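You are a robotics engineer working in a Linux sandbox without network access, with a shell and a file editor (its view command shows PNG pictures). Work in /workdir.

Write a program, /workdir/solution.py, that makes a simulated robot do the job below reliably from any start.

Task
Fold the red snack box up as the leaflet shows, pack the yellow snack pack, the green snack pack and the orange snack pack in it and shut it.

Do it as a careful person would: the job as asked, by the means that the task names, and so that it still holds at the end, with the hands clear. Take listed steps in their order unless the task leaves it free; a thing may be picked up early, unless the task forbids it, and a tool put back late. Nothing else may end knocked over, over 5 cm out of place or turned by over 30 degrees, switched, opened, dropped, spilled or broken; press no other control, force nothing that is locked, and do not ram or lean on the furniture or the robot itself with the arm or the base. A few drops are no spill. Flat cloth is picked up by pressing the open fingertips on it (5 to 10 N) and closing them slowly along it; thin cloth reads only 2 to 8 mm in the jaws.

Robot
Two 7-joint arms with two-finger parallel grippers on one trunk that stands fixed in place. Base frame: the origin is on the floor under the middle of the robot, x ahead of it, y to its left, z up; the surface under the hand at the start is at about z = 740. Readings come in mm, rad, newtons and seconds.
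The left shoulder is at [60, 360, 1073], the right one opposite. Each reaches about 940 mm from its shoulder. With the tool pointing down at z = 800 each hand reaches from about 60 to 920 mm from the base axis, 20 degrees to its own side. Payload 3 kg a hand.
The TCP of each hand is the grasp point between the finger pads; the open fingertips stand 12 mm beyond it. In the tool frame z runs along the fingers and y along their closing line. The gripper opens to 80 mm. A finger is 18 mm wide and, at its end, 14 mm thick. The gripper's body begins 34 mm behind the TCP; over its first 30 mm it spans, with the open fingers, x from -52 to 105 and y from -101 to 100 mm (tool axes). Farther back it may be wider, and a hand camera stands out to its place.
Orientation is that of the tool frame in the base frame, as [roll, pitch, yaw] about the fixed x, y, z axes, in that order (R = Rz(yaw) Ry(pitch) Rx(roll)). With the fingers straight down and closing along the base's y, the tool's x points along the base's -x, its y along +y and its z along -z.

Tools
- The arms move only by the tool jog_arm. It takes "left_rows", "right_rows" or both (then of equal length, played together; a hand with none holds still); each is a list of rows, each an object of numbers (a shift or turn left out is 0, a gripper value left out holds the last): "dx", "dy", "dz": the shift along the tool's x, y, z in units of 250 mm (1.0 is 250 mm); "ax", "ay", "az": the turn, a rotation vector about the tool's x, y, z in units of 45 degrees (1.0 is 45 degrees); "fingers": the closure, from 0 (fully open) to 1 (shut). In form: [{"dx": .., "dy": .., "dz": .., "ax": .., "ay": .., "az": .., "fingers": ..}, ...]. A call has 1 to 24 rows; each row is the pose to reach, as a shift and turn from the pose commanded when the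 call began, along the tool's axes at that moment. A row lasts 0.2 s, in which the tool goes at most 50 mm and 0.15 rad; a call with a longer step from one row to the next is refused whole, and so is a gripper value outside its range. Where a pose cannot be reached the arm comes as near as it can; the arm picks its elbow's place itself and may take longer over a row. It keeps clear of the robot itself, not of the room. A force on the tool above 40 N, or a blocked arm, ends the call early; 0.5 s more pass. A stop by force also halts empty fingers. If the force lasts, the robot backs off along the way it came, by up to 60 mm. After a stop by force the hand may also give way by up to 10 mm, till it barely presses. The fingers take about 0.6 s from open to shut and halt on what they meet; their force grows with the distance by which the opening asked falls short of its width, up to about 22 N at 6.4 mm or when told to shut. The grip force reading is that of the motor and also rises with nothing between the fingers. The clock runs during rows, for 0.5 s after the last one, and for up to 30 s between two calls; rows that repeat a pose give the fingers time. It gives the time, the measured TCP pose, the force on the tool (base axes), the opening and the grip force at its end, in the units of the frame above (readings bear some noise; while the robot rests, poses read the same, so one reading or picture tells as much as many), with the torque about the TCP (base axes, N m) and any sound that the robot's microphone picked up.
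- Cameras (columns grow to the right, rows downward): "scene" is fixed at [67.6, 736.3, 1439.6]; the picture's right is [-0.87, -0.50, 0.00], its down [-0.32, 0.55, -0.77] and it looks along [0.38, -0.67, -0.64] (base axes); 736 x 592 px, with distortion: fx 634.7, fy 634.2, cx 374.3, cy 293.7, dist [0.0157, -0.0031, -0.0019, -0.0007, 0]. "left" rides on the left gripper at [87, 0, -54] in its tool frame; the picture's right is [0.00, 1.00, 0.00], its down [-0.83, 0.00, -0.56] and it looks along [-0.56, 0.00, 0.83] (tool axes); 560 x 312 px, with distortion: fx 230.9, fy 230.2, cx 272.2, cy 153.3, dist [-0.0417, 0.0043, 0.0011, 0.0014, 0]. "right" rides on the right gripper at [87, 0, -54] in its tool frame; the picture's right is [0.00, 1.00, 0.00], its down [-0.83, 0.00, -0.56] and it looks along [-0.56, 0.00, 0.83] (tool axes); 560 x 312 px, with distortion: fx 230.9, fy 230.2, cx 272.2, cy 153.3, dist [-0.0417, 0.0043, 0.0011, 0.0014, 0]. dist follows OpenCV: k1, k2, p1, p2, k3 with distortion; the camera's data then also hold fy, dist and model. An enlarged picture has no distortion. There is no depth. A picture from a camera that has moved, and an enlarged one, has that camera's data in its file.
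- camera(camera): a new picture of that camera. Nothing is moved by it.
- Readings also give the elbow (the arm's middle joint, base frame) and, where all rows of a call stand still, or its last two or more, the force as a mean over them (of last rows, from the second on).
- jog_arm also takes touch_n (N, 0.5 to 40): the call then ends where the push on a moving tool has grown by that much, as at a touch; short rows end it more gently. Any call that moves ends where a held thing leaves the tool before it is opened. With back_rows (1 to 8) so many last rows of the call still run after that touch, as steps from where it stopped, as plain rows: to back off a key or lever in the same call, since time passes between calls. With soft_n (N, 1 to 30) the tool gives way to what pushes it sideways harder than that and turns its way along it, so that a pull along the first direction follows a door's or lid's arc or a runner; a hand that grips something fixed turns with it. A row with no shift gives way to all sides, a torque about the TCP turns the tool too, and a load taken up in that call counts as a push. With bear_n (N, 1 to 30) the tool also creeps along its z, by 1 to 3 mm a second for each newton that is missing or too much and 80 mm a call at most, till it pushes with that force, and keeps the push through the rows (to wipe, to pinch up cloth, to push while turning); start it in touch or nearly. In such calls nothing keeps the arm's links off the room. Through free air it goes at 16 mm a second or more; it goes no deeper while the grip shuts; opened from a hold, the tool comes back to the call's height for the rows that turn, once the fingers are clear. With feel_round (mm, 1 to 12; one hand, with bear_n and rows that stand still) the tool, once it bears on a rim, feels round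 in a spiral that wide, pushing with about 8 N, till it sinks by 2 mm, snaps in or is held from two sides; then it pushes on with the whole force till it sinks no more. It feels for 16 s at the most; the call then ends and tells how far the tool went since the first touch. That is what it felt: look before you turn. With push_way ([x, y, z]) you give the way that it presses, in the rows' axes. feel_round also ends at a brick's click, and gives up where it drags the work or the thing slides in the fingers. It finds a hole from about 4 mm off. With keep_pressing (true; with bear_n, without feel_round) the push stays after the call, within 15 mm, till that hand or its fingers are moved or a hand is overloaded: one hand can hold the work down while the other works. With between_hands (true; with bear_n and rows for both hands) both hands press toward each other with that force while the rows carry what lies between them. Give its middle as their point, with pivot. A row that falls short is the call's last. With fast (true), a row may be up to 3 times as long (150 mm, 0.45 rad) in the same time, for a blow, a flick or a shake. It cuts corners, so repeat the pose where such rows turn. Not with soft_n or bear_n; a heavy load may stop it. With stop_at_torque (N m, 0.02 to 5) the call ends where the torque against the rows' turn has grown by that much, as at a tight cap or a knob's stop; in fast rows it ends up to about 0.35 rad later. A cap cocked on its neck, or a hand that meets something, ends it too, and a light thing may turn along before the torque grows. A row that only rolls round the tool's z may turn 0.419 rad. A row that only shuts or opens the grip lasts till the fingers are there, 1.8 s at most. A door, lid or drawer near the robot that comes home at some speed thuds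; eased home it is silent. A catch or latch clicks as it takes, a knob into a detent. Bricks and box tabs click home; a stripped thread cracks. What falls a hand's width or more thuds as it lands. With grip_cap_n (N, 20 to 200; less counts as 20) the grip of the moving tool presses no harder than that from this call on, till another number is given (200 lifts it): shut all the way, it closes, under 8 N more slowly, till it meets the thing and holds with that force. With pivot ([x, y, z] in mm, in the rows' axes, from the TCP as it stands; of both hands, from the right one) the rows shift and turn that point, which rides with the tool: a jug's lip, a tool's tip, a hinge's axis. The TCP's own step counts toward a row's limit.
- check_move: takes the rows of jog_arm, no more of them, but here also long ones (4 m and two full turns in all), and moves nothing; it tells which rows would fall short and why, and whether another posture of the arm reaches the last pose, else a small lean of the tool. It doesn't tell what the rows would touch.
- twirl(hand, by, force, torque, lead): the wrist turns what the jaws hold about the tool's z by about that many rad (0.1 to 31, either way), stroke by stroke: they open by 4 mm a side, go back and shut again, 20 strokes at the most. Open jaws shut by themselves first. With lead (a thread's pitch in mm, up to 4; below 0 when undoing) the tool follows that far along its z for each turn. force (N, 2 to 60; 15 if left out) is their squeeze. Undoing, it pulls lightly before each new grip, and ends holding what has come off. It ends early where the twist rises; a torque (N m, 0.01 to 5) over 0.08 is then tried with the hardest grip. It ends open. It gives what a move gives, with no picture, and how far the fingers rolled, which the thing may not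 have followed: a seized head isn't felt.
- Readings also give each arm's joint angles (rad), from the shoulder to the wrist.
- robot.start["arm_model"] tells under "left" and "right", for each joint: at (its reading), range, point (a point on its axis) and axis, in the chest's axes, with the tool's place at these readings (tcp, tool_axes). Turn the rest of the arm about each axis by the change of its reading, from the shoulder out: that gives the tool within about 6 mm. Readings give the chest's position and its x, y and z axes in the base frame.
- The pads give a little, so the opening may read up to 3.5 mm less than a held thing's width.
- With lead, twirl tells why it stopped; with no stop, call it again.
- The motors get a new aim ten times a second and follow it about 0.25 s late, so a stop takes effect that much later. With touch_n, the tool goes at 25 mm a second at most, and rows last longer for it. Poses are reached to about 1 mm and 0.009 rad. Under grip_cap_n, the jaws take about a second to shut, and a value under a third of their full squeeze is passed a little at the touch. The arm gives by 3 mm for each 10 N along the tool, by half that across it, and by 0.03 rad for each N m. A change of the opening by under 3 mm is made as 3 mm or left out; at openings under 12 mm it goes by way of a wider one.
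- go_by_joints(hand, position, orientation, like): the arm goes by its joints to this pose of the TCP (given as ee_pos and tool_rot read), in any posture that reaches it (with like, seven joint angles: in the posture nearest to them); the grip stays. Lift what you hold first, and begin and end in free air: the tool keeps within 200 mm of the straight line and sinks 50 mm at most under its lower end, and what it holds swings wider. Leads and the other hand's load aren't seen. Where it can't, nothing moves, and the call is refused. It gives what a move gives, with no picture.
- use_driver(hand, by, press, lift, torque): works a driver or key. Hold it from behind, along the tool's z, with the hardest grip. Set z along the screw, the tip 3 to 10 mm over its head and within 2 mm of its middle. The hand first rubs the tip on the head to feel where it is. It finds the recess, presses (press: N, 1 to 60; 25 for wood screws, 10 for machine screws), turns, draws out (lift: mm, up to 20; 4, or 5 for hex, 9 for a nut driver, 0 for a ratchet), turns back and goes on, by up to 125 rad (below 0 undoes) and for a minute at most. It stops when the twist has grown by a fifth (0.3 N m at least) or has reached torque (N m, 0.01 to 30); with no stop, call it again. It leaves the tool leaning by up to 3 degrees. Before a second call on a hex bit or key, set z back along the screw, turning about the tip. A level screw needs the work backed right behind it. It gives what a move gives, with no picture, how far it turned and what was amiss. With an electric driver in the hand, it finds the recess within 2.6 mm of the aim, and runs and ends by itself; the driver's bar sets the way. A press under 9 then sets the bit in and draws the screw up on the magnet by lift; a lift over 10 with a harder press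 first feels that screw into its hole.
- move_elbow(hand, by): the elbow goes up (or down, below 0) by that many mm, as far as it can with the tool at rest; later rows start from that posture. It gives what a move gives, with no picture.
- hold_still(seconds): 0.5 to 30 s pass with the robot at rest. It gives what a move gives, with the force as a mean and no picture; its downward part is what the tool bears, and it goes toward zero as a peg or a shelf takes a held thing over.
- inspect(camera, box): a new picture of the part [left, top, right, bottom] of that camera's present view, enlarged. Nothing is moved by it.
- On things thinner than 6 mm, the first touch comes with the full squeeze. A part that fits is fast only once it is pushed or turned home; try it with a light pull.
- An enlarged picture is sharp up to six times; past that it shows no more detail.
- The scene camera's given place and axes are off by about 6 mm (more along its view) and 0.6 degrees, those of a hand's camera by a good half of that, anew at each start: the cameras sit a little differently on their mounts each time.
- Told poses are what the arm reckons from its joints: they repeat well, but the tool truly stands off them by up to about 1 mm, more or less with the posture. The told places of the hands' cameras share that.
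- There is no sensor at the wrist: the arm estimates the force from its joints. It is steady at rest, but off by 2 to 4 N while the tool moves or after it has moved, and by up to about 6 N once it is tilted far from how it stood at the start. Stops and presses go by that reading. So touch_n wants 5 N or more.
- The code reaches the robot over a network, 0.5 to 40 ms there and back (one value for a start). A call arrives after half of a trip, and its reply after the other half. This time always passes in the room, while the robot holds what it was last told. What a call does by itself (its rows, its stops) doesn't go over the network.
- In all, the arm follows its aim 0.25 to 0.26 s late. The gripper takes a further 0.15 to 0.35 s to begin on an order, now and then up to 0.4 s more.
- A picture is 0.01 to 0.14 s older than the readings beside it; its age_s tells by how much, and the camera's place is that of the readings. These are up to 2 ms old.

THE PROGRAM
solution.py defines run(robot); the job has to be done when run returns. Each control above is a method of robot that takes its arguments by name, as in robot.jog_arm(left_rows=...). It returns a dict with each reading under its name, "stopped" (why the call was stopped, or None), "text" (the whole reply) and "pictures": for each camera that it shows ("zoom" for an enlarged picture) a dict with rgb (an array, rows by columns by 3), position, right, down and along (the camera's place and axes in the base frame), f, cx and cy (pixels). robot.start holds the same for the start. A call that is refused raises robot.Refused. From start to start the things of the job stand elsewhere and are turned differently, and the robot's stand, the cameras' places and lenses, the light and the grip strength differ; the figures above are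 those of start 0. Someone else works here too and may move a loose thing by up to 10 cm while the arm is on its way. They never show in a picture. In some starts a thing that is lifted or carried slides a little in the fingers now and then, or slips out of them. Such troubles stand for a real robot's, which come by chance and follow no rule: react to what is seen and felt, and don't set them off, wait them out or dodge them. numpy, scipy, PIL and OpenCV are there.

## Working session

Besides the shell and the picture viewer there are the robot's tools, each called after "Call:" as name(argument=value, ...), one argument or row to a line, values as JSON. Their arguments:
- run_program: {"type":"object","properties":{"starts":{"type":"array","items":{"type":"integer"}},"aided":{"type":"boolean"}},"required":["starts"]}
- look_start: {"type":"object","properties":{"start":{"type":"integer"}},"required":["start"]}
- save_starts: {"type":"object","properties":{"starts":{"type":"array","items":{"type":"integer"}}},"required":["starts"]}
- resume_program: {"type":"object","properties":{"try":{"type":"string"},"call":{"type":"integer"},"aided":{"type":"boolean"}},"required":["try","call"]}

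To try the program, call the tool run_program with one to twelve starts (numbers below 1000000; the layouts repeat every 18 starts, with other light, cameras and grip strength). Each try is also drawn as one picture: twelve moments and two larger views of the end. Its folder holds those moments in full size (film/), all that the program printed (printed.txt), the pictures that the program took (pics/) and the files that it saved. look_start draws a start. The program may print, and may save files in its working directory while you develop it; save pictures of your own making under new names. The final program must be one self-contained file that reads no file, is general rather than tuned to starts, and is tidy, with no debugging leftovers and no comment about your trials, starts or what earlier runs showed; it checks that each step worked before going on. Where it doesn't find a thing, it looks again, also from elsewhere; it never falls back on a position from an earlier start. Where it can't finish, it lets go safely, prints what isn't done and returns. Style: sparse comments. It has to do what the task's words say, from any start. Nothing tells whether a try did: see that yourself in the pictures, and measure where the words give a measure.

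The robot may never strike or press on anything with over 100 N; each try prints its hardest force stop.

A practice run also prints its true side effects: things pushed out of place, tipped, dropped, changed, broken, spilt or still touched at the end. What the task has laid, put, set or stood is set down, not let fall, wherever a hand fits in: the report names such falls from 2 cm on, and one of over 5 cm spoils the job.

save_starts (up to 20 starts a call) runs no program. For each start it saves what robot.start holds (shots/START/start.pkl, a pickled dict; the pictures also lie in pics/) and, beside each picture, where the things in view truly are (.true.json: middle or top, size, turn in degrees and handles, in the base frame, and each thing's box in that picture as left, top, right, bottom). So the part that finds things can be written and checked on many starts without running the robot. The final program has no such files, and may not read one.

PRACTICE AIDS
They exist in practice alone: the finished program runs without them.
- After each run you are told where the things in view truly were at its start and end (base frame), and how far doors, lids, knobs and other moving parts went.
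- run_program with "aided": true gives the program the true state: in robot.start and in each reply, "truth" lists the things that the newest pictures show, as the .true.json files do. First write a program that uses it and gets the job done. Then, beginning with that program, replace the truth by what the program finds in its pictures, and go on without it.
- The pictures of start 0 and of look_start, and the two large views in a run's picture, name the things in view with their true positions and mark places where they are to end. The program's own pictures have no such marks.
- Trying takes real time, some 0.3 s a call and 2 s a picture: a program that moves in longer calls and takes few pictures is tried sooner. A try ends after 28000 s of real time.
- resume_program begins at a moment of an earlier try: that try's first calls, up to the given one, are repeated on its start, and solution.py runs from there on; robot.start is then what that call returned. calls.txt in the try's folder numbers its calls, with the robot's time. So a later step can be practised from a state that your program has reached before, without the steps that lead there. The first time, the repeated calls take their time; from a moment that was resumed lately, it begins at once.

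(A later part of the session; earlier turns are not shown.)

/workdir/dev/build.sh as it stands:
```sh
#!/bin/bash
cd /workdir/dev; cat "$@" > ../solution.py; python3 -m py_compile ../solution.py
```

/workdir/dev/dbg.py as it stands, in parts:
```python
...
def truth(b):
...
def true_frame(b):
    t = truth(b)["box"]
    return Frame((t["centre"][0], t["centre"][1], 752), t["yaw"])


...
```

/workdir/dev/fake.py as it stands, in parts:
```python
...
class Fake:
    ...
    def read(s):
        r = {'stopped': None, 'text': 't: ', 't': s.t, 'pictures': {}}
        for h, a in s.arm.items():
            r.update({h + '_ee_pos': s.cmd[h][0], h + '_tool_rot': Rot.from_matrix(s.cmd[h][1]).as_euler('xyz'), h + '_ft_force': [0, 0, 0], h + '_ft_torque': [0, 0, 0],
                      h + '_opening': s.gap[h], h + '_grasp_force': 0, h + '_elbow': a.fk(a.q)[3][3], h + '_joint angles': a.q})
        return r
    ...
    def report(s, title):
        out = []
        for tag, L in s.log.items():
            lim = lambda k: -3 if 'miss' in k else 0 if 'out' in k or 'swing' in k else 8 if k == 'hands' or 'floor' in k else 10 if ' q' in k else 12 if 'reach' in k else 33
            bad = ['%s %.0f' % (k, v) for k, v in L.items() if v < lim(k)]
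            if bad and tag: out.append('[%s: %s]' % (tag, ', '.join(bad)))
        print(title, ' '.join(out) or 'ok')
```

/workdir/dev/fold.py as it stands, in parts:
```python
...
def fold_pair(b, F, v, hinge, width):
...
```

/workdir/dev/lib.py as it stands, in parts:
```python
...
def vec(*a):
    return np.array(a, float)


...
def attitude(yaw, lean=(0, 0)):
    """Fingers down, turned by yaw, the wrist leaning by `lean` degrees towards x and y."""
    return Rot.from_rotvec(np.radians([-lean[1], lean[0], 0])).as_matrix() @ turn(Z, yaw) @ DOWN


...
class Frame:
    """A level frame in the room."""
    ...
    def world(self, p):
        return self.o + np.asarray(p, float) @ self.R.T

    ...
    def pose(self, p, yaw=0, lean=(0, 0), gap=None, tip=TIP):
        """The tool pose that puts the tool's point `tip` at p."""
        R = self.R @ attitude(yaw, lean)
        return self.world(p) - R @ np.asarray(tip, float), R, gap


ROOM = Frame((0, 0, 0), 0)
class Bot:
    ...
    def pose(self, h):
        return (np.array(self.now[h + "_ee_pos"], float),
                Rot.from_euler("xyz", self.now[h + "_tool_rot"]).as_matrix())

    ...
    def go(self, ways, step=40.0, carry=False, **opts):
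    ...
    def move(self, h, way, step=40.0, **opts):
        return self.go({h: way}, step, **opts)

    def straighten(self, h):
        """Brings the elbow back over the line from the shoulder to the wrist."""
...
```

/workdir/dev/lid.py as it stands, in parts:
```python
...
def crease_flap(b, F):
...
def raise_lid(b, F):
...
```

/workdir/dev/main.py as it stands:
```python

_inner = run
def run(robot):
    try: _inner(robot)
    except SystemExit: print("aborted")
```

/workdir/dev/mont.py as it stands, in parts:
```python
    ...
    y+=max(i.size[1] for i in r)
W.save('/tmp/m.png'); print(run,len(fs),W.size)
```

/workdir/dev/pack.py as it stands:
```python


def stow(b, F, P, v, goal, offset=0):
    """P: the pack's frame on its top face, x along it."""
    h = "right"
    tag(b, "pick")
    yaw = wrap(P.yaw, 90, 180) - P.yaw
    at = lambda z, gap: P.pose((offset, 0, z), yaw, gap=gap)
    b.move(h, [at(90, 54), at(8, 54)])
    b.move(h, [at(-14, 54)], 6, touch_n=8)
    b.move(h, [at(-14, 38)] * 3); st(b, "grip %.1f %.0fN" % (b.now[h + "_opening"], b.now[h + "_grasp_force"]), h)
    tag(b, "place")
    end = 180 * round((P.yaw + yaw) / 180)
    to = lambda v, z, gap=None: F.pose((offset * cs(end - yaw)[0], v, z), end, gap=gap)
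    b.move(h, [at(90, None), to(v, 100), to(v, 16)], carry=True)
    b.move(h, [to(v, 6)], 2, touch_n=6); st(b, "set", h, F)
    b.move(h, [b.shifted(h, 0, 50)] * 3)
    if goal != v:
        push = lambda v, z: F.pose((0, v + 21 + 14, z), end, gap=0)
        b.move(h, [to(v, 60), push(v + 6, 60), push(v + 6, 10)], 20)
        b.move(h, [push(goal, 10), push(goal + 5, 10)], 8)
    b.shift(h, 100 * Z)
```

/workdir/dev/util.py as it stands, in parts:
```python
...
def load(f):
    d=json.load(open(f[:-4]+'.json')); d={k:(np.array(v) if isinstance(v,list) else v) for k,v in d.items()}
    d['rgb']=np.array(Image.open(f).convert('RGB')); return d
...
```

```bash
cd /workdir/dev
cat > lay.py <<'EOF'
import json,glob,numpy as np
LAY={}
for s in range(18):
    T={}
    for f in glob.glob('/workdir/shots/%d/pics/*.true.json'%s):
        d=json.load(open(f)); d=d if isinstance(d,list) else d.get('things',d)
        for t in d: T[t['name']]=t
    LAY[s]=T
if __name__=='__main__':
    print([ (k) for k in LAY[0]])
    print(LAY[0]['yellow snack pack'])
EOF
python3 lay.py; cat > k7.py <<'EOF'
import sys; from fake import *
from multiprocessing import Pool
for f in ('lib.py','fold.py','lid.py','pack.py'): exec(open(f).read())
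def st(*a): pass
def snap(*a,**k): pass
def tag(b,n): b.robot.tag=n
def one(a):
    x,y=a
    r=Fake(); b=Bot(r); G=Frame((x,y,752),0)
    b.go({"left":[ROOM.pose((470,420,1000),0)],"right":[G.pose((0,-88,120),0)]})
    b.straighten('left'); b.straighten('right'); fold_pair(b,G,205,82,39); crease_flap(b,G)
    raise_lid(b,G)
    import io,contextlib
    s=io.StringIO()
    with contextlib.redirect_stdout(s): r.report('%d %d'%(x,y))
    return s.getvalue().strip()
with Pool(8) as p:
    for l in p.map(one,[(x,y) for x in (365,425,490,566) for y in (-40,20,80,140)]): print(l)
EOF
nproc; time python3 k7.py
```

```text
['red snack box', 'yellow snack pack', 'red snack box inside', 'green snack pack', 'orange snack pack', 'order box leaflet', 'red snack box right back ear', 'red snack box right side', 'red snack box right lid wing', 'red snack box inner wall', 'red snack box back wall', 'red snack box wall top', 'order box board', 'red snack box lid', 'red snack box right front ear', 'red snack box front wall']
{'name': 'yellow snack pack', 'centre': [572.0, -180.0, 762.0], 'size': [120.0, 42.0, 20.0], 'yaw': -95.0, 'tilt': 0, 'foot_top_z': [752.0, 772.0], 'box': [-10, 29, 89, 71]}
2
365 -40 [anchor: R q4 10]
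365 20 [far: arms 32] [flap: L q4 10]
365 80 [near: arms 2] [go far: arms 4] [far: arms 29]
365 140 [near: arms -14] [go far: arms -14] [far: arms 27] [go flap: L q7 10]
425 -40 ok
425 20 [far: arms 31]
425 80 [far: arms 29]
425 140 [near: arms 16] [go far: arms 16] [far: arms 28]
490 -40 ok
490 20 [far: arms 31]
490 80 [far: arms 29]
490 140 [near: R reach 12] [far: arms 30] [relay: L out -5]
566 -40 ok
566 20 [far: arms 31]
566 80 [near: arms 25] [go far: arms 33] [far: arms 29]
566 140 [go near: arms 20, Rarm-Lhand 32] [near: arms 13, R miss -20, R swing -117, R reach -0, R q4 1] [go far: arms 30, R q4 1, R miss -16, R swing -122, R reach -0] [far: R miss -16, R swing -122, R reach -0] [go flap: R q4 0, R miss -160, R swing -123, R reach -0, R q2 0] [flap: R q2 0, R miss -121, R swing -15, R reach -0, R q5 0] [lift: R q5 0, R miss -70, R swing -10, R reach -0, R q2 0] [relay: L out -16] [anchor: L out -11]
real	0m14.158s
user	0m24.022s
sys	0m0.345s
```

```bash
cd /workdir/dev && cat > plotlay.py <<'EOF'
from lay import *
import cv2
W=[]
for s,T in LAY.items():
    im=np.full((420,260,3),235,np.uint8)
    # picture: x to the right, y upward; 2.4 mm/px
    P=lambda p:(int((p[0]-200)/2.4),int((620-p[1])/2.4))
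    def rect(c,sz,yaw,col):
        a=np.radians(yaw); R=np.array([[np.cos(a),-np.sin(a)],[np.sin(a),np.cos(a)]])
        q=[np.array(c[:2])+R@(np.array(sz[:2])*k/2) for k in ((1,1),(1,-1),(-1,-1),(-1,1))]
        cv2.fillPoly(im,[np.array([P(x) for x in q])],col)
    bd=T['order box board']; rect(bd['centre'],bd['size'],bd['yaw'],(150,200,230))
    bx=T['red snack box']; a=np.radians(bx['yaw']); R=np.array([[np.cos(a),-np.sin(a)],[np.sin(a),np.cos(a)]])
    c=np.array(bx['centre'][:2])
    rect(c+R@[0,78],(170,548),bx['yaw'],(60,60,200)); rect(c,(270,292),bx['yaw'],(60,60,200)); rect(c+R@[0,235],(242,140),bx['yaw'],(60,60,200)); rect(c,(173,183),bx['yaw'],(40,40,140))
    out=[]
    for n,col in (('yellow',(0,200,220)),('green',(0,160,0)),('orange',(0,120,255))):
        t=T.get(n+' snack pack')
        if t: rect(t['centre'],t['size'],t['yaw'],col); out.append('%d,%d,%d/%d'%(*t['centre'],t['yaw']))
    for y in (0,): cv2.line(im,P((200,y)),P((820,y)),(0,0,0),1)
    for x in (400,600): cv2.line(im,P((x,-400)),P((x,-380)),(0,0,0),2)
    cv2.putText(im,'%d'%s,(3,20),0,0.7,(0,0,0),2); cv2.rectangle(im,(0,0),(259,419),(0,0,0),1)
    print(s,'board',bd['centre'][:2],bd['yaw'],'box',bx['centre'][:2],bx['yaw'],out)
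    W.append(im)
cv2.imwrite('/tmp/m.png',np.vstack([np.hstack(W[i:i+6]) for i in (0,6,12)]))
EOF
python3 plotlay.py
```

```text
0 board [445.0, 70.0] -90.0 box [435.0, 100.0] -5.0 ['572,-180,762/-95', '419,-254,762/-88', '360,-230,762/-89']
1 board [436.0, 128.0] -90.0 box [436.0, 122.0] 0.0 ['596,-211,762/39', '434,-172,762/-92', '322,-156,762/-100']Traceback (most recent call last):
  File "/workdir/dev/plotlay.py", line 12, in <module>
    bd=T['order box board']; rect(bd['centre'],bd['size'],bd['yaw'],(150,200,230))
       ~^^^^^^^^^^^^^^^^^^^
KeyError: 'order box board'
```

View /tmp/m.png

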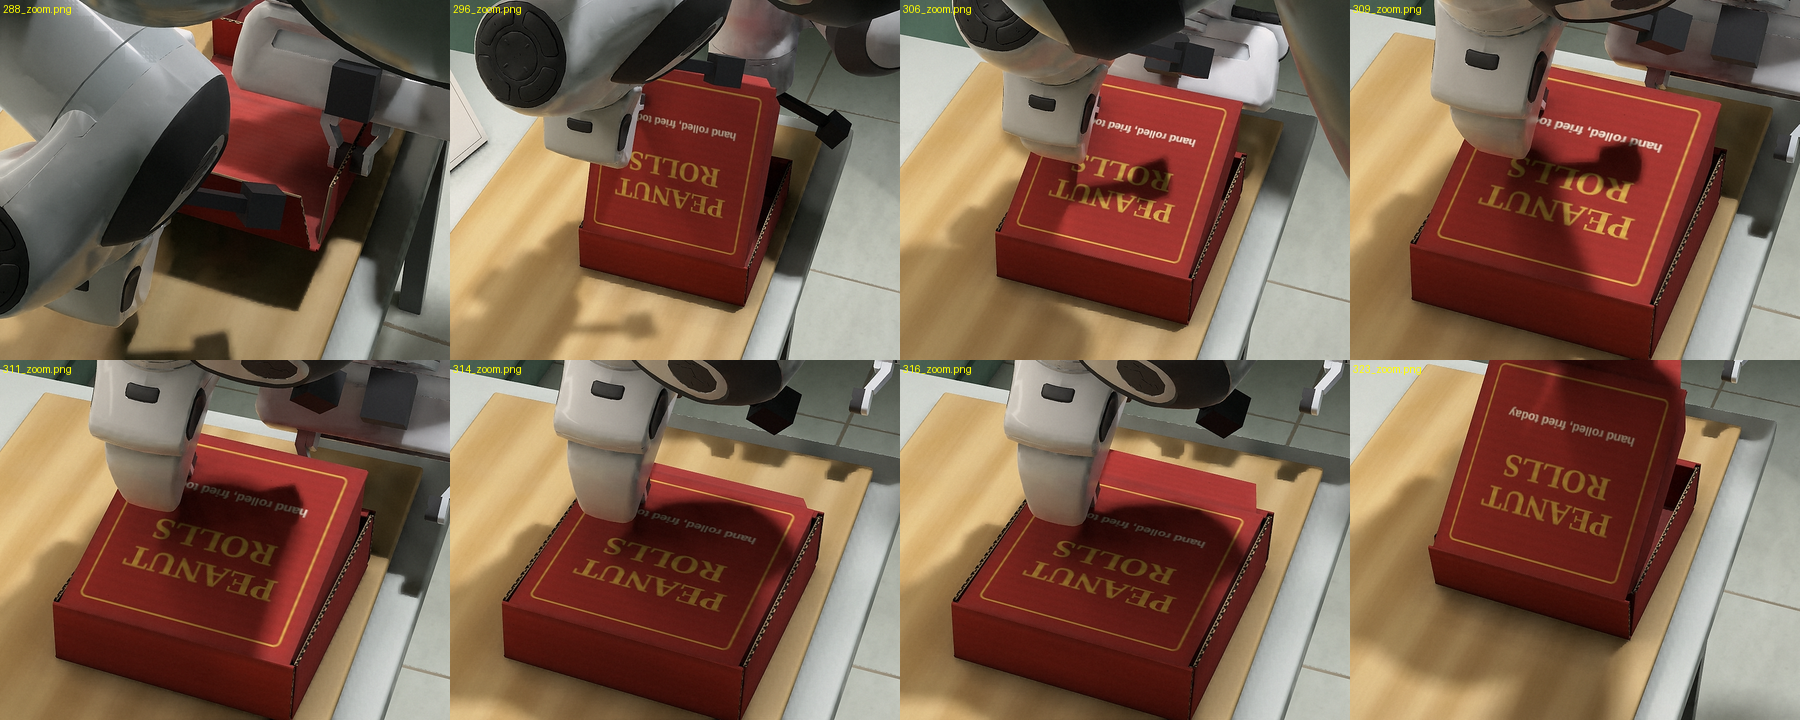

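```bash
cd /workdir/dev && sed -i "s/bd=T\['order box board'\];/bd=T.get('order box board') or dict(centre=[T['red snack box']['centre'][0]+43,T['red snack box']['centre'][1]-55],size=[760,340],yaw=-90);/" plotlay.py && python3 plotlay.py
```

```text
0 board [445.0, 70.0] -90.0 box [435.0, 100.0] -5.0 ['572,-180,762/-95', '419,-254,762/-88', '360,-230,762/-89']
1 board [436.0, 128.0] -90.0 box [436.0, 122.0] 0.0 ['596,-211,762/39', '434,-172,762/-92', '322,-156,762/-100']
2 board [490.0, 220.0] -90 box [447.0, 275.0] -5.0 ['596,-65,762/-53', '489,-92,762/-92', '359,-80,762/-108']
3 board [432.0, 208.0] -90.0 box [432.0, 202.0] 0.0 ['563,-95,762/-63', '431,-92,762/-92', '294,-81,762/-100']
4 board [495.0, 70.0] -90.0 box [495.0, 63.0] 0.0 ['547,-252,762/86', '651,-264,762/78', '365,-304,762/155']
5 board [636.0, 160.0] -91.0 box [636.0, 153.0] -1.0 ['758,-195,762/14', '720,-82,762/11', '479,-183,762/-68']
6 board [538.0, 104.0] -90.0 box [538.0, 97.0] 0.0 ['701,-179,762/-23', '539,-196,762/-92', '438,-204,762/179']
7 board [445.0, 170.0] -90.0 box [445.0, 163.0] 0.0 ['530,-130,762/-87', '626,-151,758/-90', '452,-127,762/-100']
8 board [486.0, 166.0] -90.0 box [486.0, 159.0] 0.0 ['577,-191,762/99', '487,-134,762/-92', '386,-69,762/-175']
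9 board [445.0, 170.0] -90.0 box [445.0, 163.0] 0.0 ['611,-149,762/39', '496,-148,762/81', '318,-174,762/-69']
10 board [436.0, 169.0] -90.0 box [436.0, 162.0] 0.0 ['573,-101,762/-5', '437,-131,762/-92', '312,-127,762/-155']
11 board [445.0, 170.0] -90.0 box [445.0, 163.0] 0.0 ['532,-175,762/108', '445,-130,762/-92', '339,-179,762/33']
12 board [445.0, 120.0] -90.0 box [445.0, 113.0] 0.0 ['591,-181,762/-33', '465,-183,762/-86', '345,-207,762/96']
13 board [494.0, 167.0] -90.0 box [494.0, 160.0] 0.0 ['626,-181,762/88', '449,-105,762/129', '335,-67,762/-98']
14 board [445.0, 170.0] -90.0 box [445.0, 163.0] 0.0 ['536,-147,762/79', '458,-106,762/-82', '310,-93,762/71']
15 board [445.0, 220.0] -90.0 box [445.0, 213.0] 0.0 ['603,-126,762/-65', '458,-53,762/3', '361,-113,762/-90']
16 board [488.0, 58.0] -90 box [445.0, 113.0] 0.0 ['574,-183,762/-148', '445,-180,762/-92', '353,-150,762/-53']
17 board [539.0, 168.0] -90.0 box [512.0, 243.0] -2.0 ['623,-132,762/-87', '554,-160,762/80', '459,-28,762/-144']
```

View /tmp/m.png

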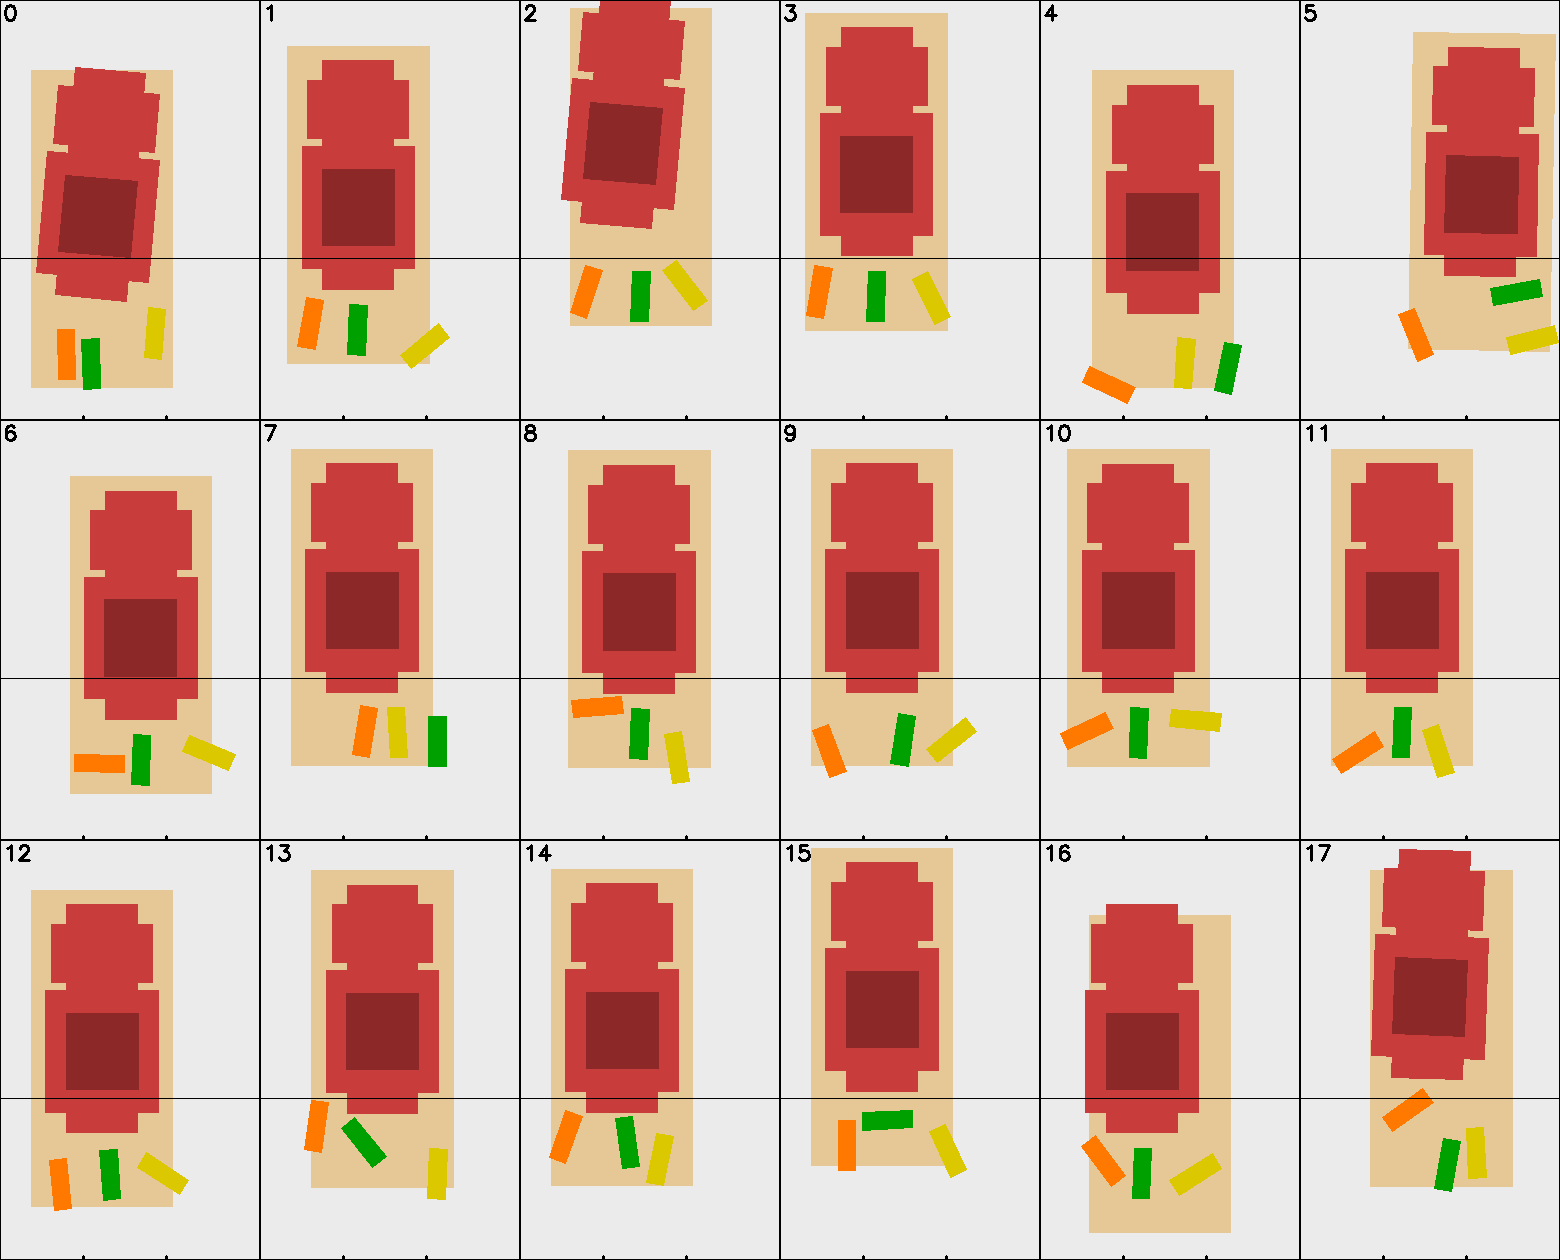

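```bash
cd /workdir/dev
python3 - <<'EOF'
import pickle,numpy as np
from lay import LAY
for s in range(18):
    S=pickle.load(open('/workdir/shots/%d/start.pkl'%s,'rb'))
    T=LAY[s]
    print(s,np.round(S['left_ee_pos']),np.round(S['left_tool_rot'],1),np.round(S['right_ee_pos']),np.round(S['right_tool_rot'],1),np.round(S['chest position']),T['red snack box']['size'],np.round(S['pictures']['scene']['position']))
print({k:(v if k!='rgb' else v.shape) for k,v in S['pictures']['left'].items()})
print(set(n for T in LAY.values() for n in T))
EOF
cat > d1.py <<'EOF'

LENS = vec(87, 0, -54)


def aim(p, far, yaw, lean):
    R = attitude(yaw, lean)
    return np.asarray(p, float) - far * R @ vec(-0.44, 0, 0.9) - R @ LENS, R, 80


def run(robot):
    import pickle
    b = Bot(robot)
    F = true_frame(b); T0 = dict(truth(b))
    out = []
    def shot(h, pose, name):
        b.move(h, [pose])
        c = snap(b, cam=h); truth(b)
        out.append(dict(name=name, hand=h, cam=c, pose=b.pose(h), truth=b.now["truth"]))
    b.move("right", [ROOM.pose((430, -330, 1020), 90)])
    shot("left", aim((500, 150, 752), 430, 0, (12, 0)), "over")
    shot("left", aim(F.world((0, 80, 0)), 320, 0, (14, 0)), "L0")
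    shot("left", aim(F.world((0, 0, 0)), 300, -90, (0, -15)), "L90")
    shot("left", aim(F.world((0, 80, 0)), 320, -180, (-12, 0)), "L180")
    b.move("left", [ROOM.pose((470, 420, 1000), -90)])
    shot("right", aim(F.world((0, -90, 0)), 300, 90, (0, 0)), "R90")
    shot("right", aim(F.world((0, -200, 0)), 320, 180, (-15, 0)), "R180")
    shot("right", aim(F.world((0, -300, 0)), 320, 90, (0, 20)), "packs")
    pickle.dump(out, open("views.pkl", "wb"))
EOF
./build.sh lib.py dbg.py d1.py main.py
```

```text
0 [ 599.  176. 1075.] [-3.1  0.   3.1] [ 458. -319. 1007.] [3.1 0.  3.1] [  -0.   -0. 1073.] [173.0, 183.0, 3.0] [  68.  736. 1440.]
1 [ 513.  214. 1028.] [-3.1  0.   3.1] [ 562. -331. 1005.] [ 3.1  0.  -3.1] [   0.   -0. 1073.] [173.0, 183.0, 3.0] [ -31.  745. 1355.]
2 [ 527.  430. 1079.] [3.1 0.  3.1] [ 523. -119. 1004.] [-3.1  0.  -3.1] [  -0.    0. 1073.] [173.0, 183.0, 3.0] [ -29.  910. 1370.]
3 [ 582.  305. 1029.] [ 3.1 -0.  -3.1] [ 568. -199. 1062.] [-3.1  0.  -3.1] [  -0.    0. 1073.] [173.0, 183.0, 3.0] [ 145.  -25. 1806.]
4 [ 405.   65. 1069.] [ 3.1  0.  -3.1] [ 454. -356.  988.] [3.1 0.  3.1] [  -0.   -0. 1073.] [173.0, 183.0, 3.0] [ 201.  723. 1453.]
5 [ 510.  160. 1053.] [-3.1  0.  -3.1] [ 495. -216. 1004.] [3.1 0.  3.1] [  -0.   -0. 1073.] [173.0, 183.0, 3.0] [ 299.  757. 1536.]
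6 [ 587.  235. 1007.] [-3.1  0.  -3.1] [ 582. -333. 1015.] [-3.1  0.  -3.1] [   0.   -0. 1073.] [173.0, 183.0, 3.0] [  85. -950. 1504.]
7 [ 541.  190. 1071.] [-3.1  0.   3.1] [ 479. -206. 1035.] [-3.1  0.  -3.1] [  -0.   -0. 1073.] [173.0, 183.0, 3.0] [ -63. -248. 1529.]
8 [ 576.  266. 1058.] [-3.1  0.  -3.1] [ 628. -209. 1036.] [3.1 0.  3.1] [  -0.   -0. 1073.] [173.0, 183.0, 3.0] [ 102. -565. 1344.]
9 [ 626.  204. 1080.] [-3.1  0.  -3.1] [ 489. -184. 1074.] [-3.1  0.   3.1] [   0.    0. 1073.] [173.0, 183.0, 3.0] [  10.  782. 1490.]
10 [575. 228. 994.] [ 3.1  0.  -3.1] [ 455. -169. 1083.] [ 3.1  0.  -3.1] [  -0.    0. 1073.] [173.0, 183.0, 3.0] [   7.  692. 1508.]
11 [ 484.  222. 1070.] [-3.1 -0.  -3.1] [ 588. -246. 1046.] [-3.1  0.  -3.1] [  -0.   -0. 1073.] [173.0, 183.0, 3.0] [  79.  725. 1520.]
12 [ 497.  189. 1000.] [-3.1  0.   3.1] [ 640. -283. 1028.] [3.1 0.  3.1] [  -0.    0. 1073.] [173.0, 183.0, 3.0] [ 155. -169. 1750.]
13 [ 613.  258. 1039.] [-3.1  0.  -3.1] [ 578. -225. 1084.] [-3.1  0.   3.1] [   0.   -0. 1073.] [173.0, 183.0, 3.0] [ 188.  854. 1495.]
14 [ 457.  280. 1026.] [ 3.1  0.  -3.1] [ 510. -187. 1044.] [-3.1  0.  -3.1] [  -0.    0. 1073.] [173.0, 183.0, 3.0] [-148. -266. 1532.]
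15 [497. 291. 990.] [3.1 0.  3.1] [ 561. -145. 1090.] [-3.1  0.  -3.1] [   0.   -0. 1073.] [173.0, 183.0, 3.0] [ 330. -580. 1422.]
16 [ 626.  291. 1076.] [ 3.1  0.  -3.1] [ 589. -233. 1014.] [ 3.1  0.  -3.1] [  -0.   -0. 1073.] [173.0, 183.0, 3.0] [ 200.  781. 1501.]
17 [ 505.  311. 1089.] [3.1 0.  3.1] [ 603. -153.  993.] [-3.1  0.   3.1] [   0.   -0. 1073.] [173.0, 183.0, 3.0] [ -32. -244. 1486.]
{'position': array([ 418.4,  309.3, 1143. ]), 'right': array([-0.e+00,  1.e+00,  6.e-04]), 'down': array([ 8.277e-01, -3.000e-04,  5.612e-01]), 'along': array([ 5.612e-01,  5.000e-04, -8.277e-01]), 'f': 230.9, 'cx': 272.2, 'cy': 153.3, 'fy': 230.2, 'dist': array([-0.0417,  0.0043,  0.0011,  0.0014,  0.    ]), 'model': 'radial', 'age_s': 0.02, 'rgb': (312, 560, 3)}
{'red snack box inner wall', 'red snack box right front ear', 'red snack box wall top', 'red snack box right side', 'red snack box left lid wing', 'order box leaflet', 'yellow snack pack', 'red snack box left back ear', 'green snack pack', 'red snack box right back ear', 'red snack box', 'red snack box left front ear', 'red snack box back wall', 'red snack box left side', 'orange snack pack', 'red snack box lid', 'red snack box front wall', 'red snack box lid flap', 'red snack box inside', 'order box board', 'red snack box right lid wing'}
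```

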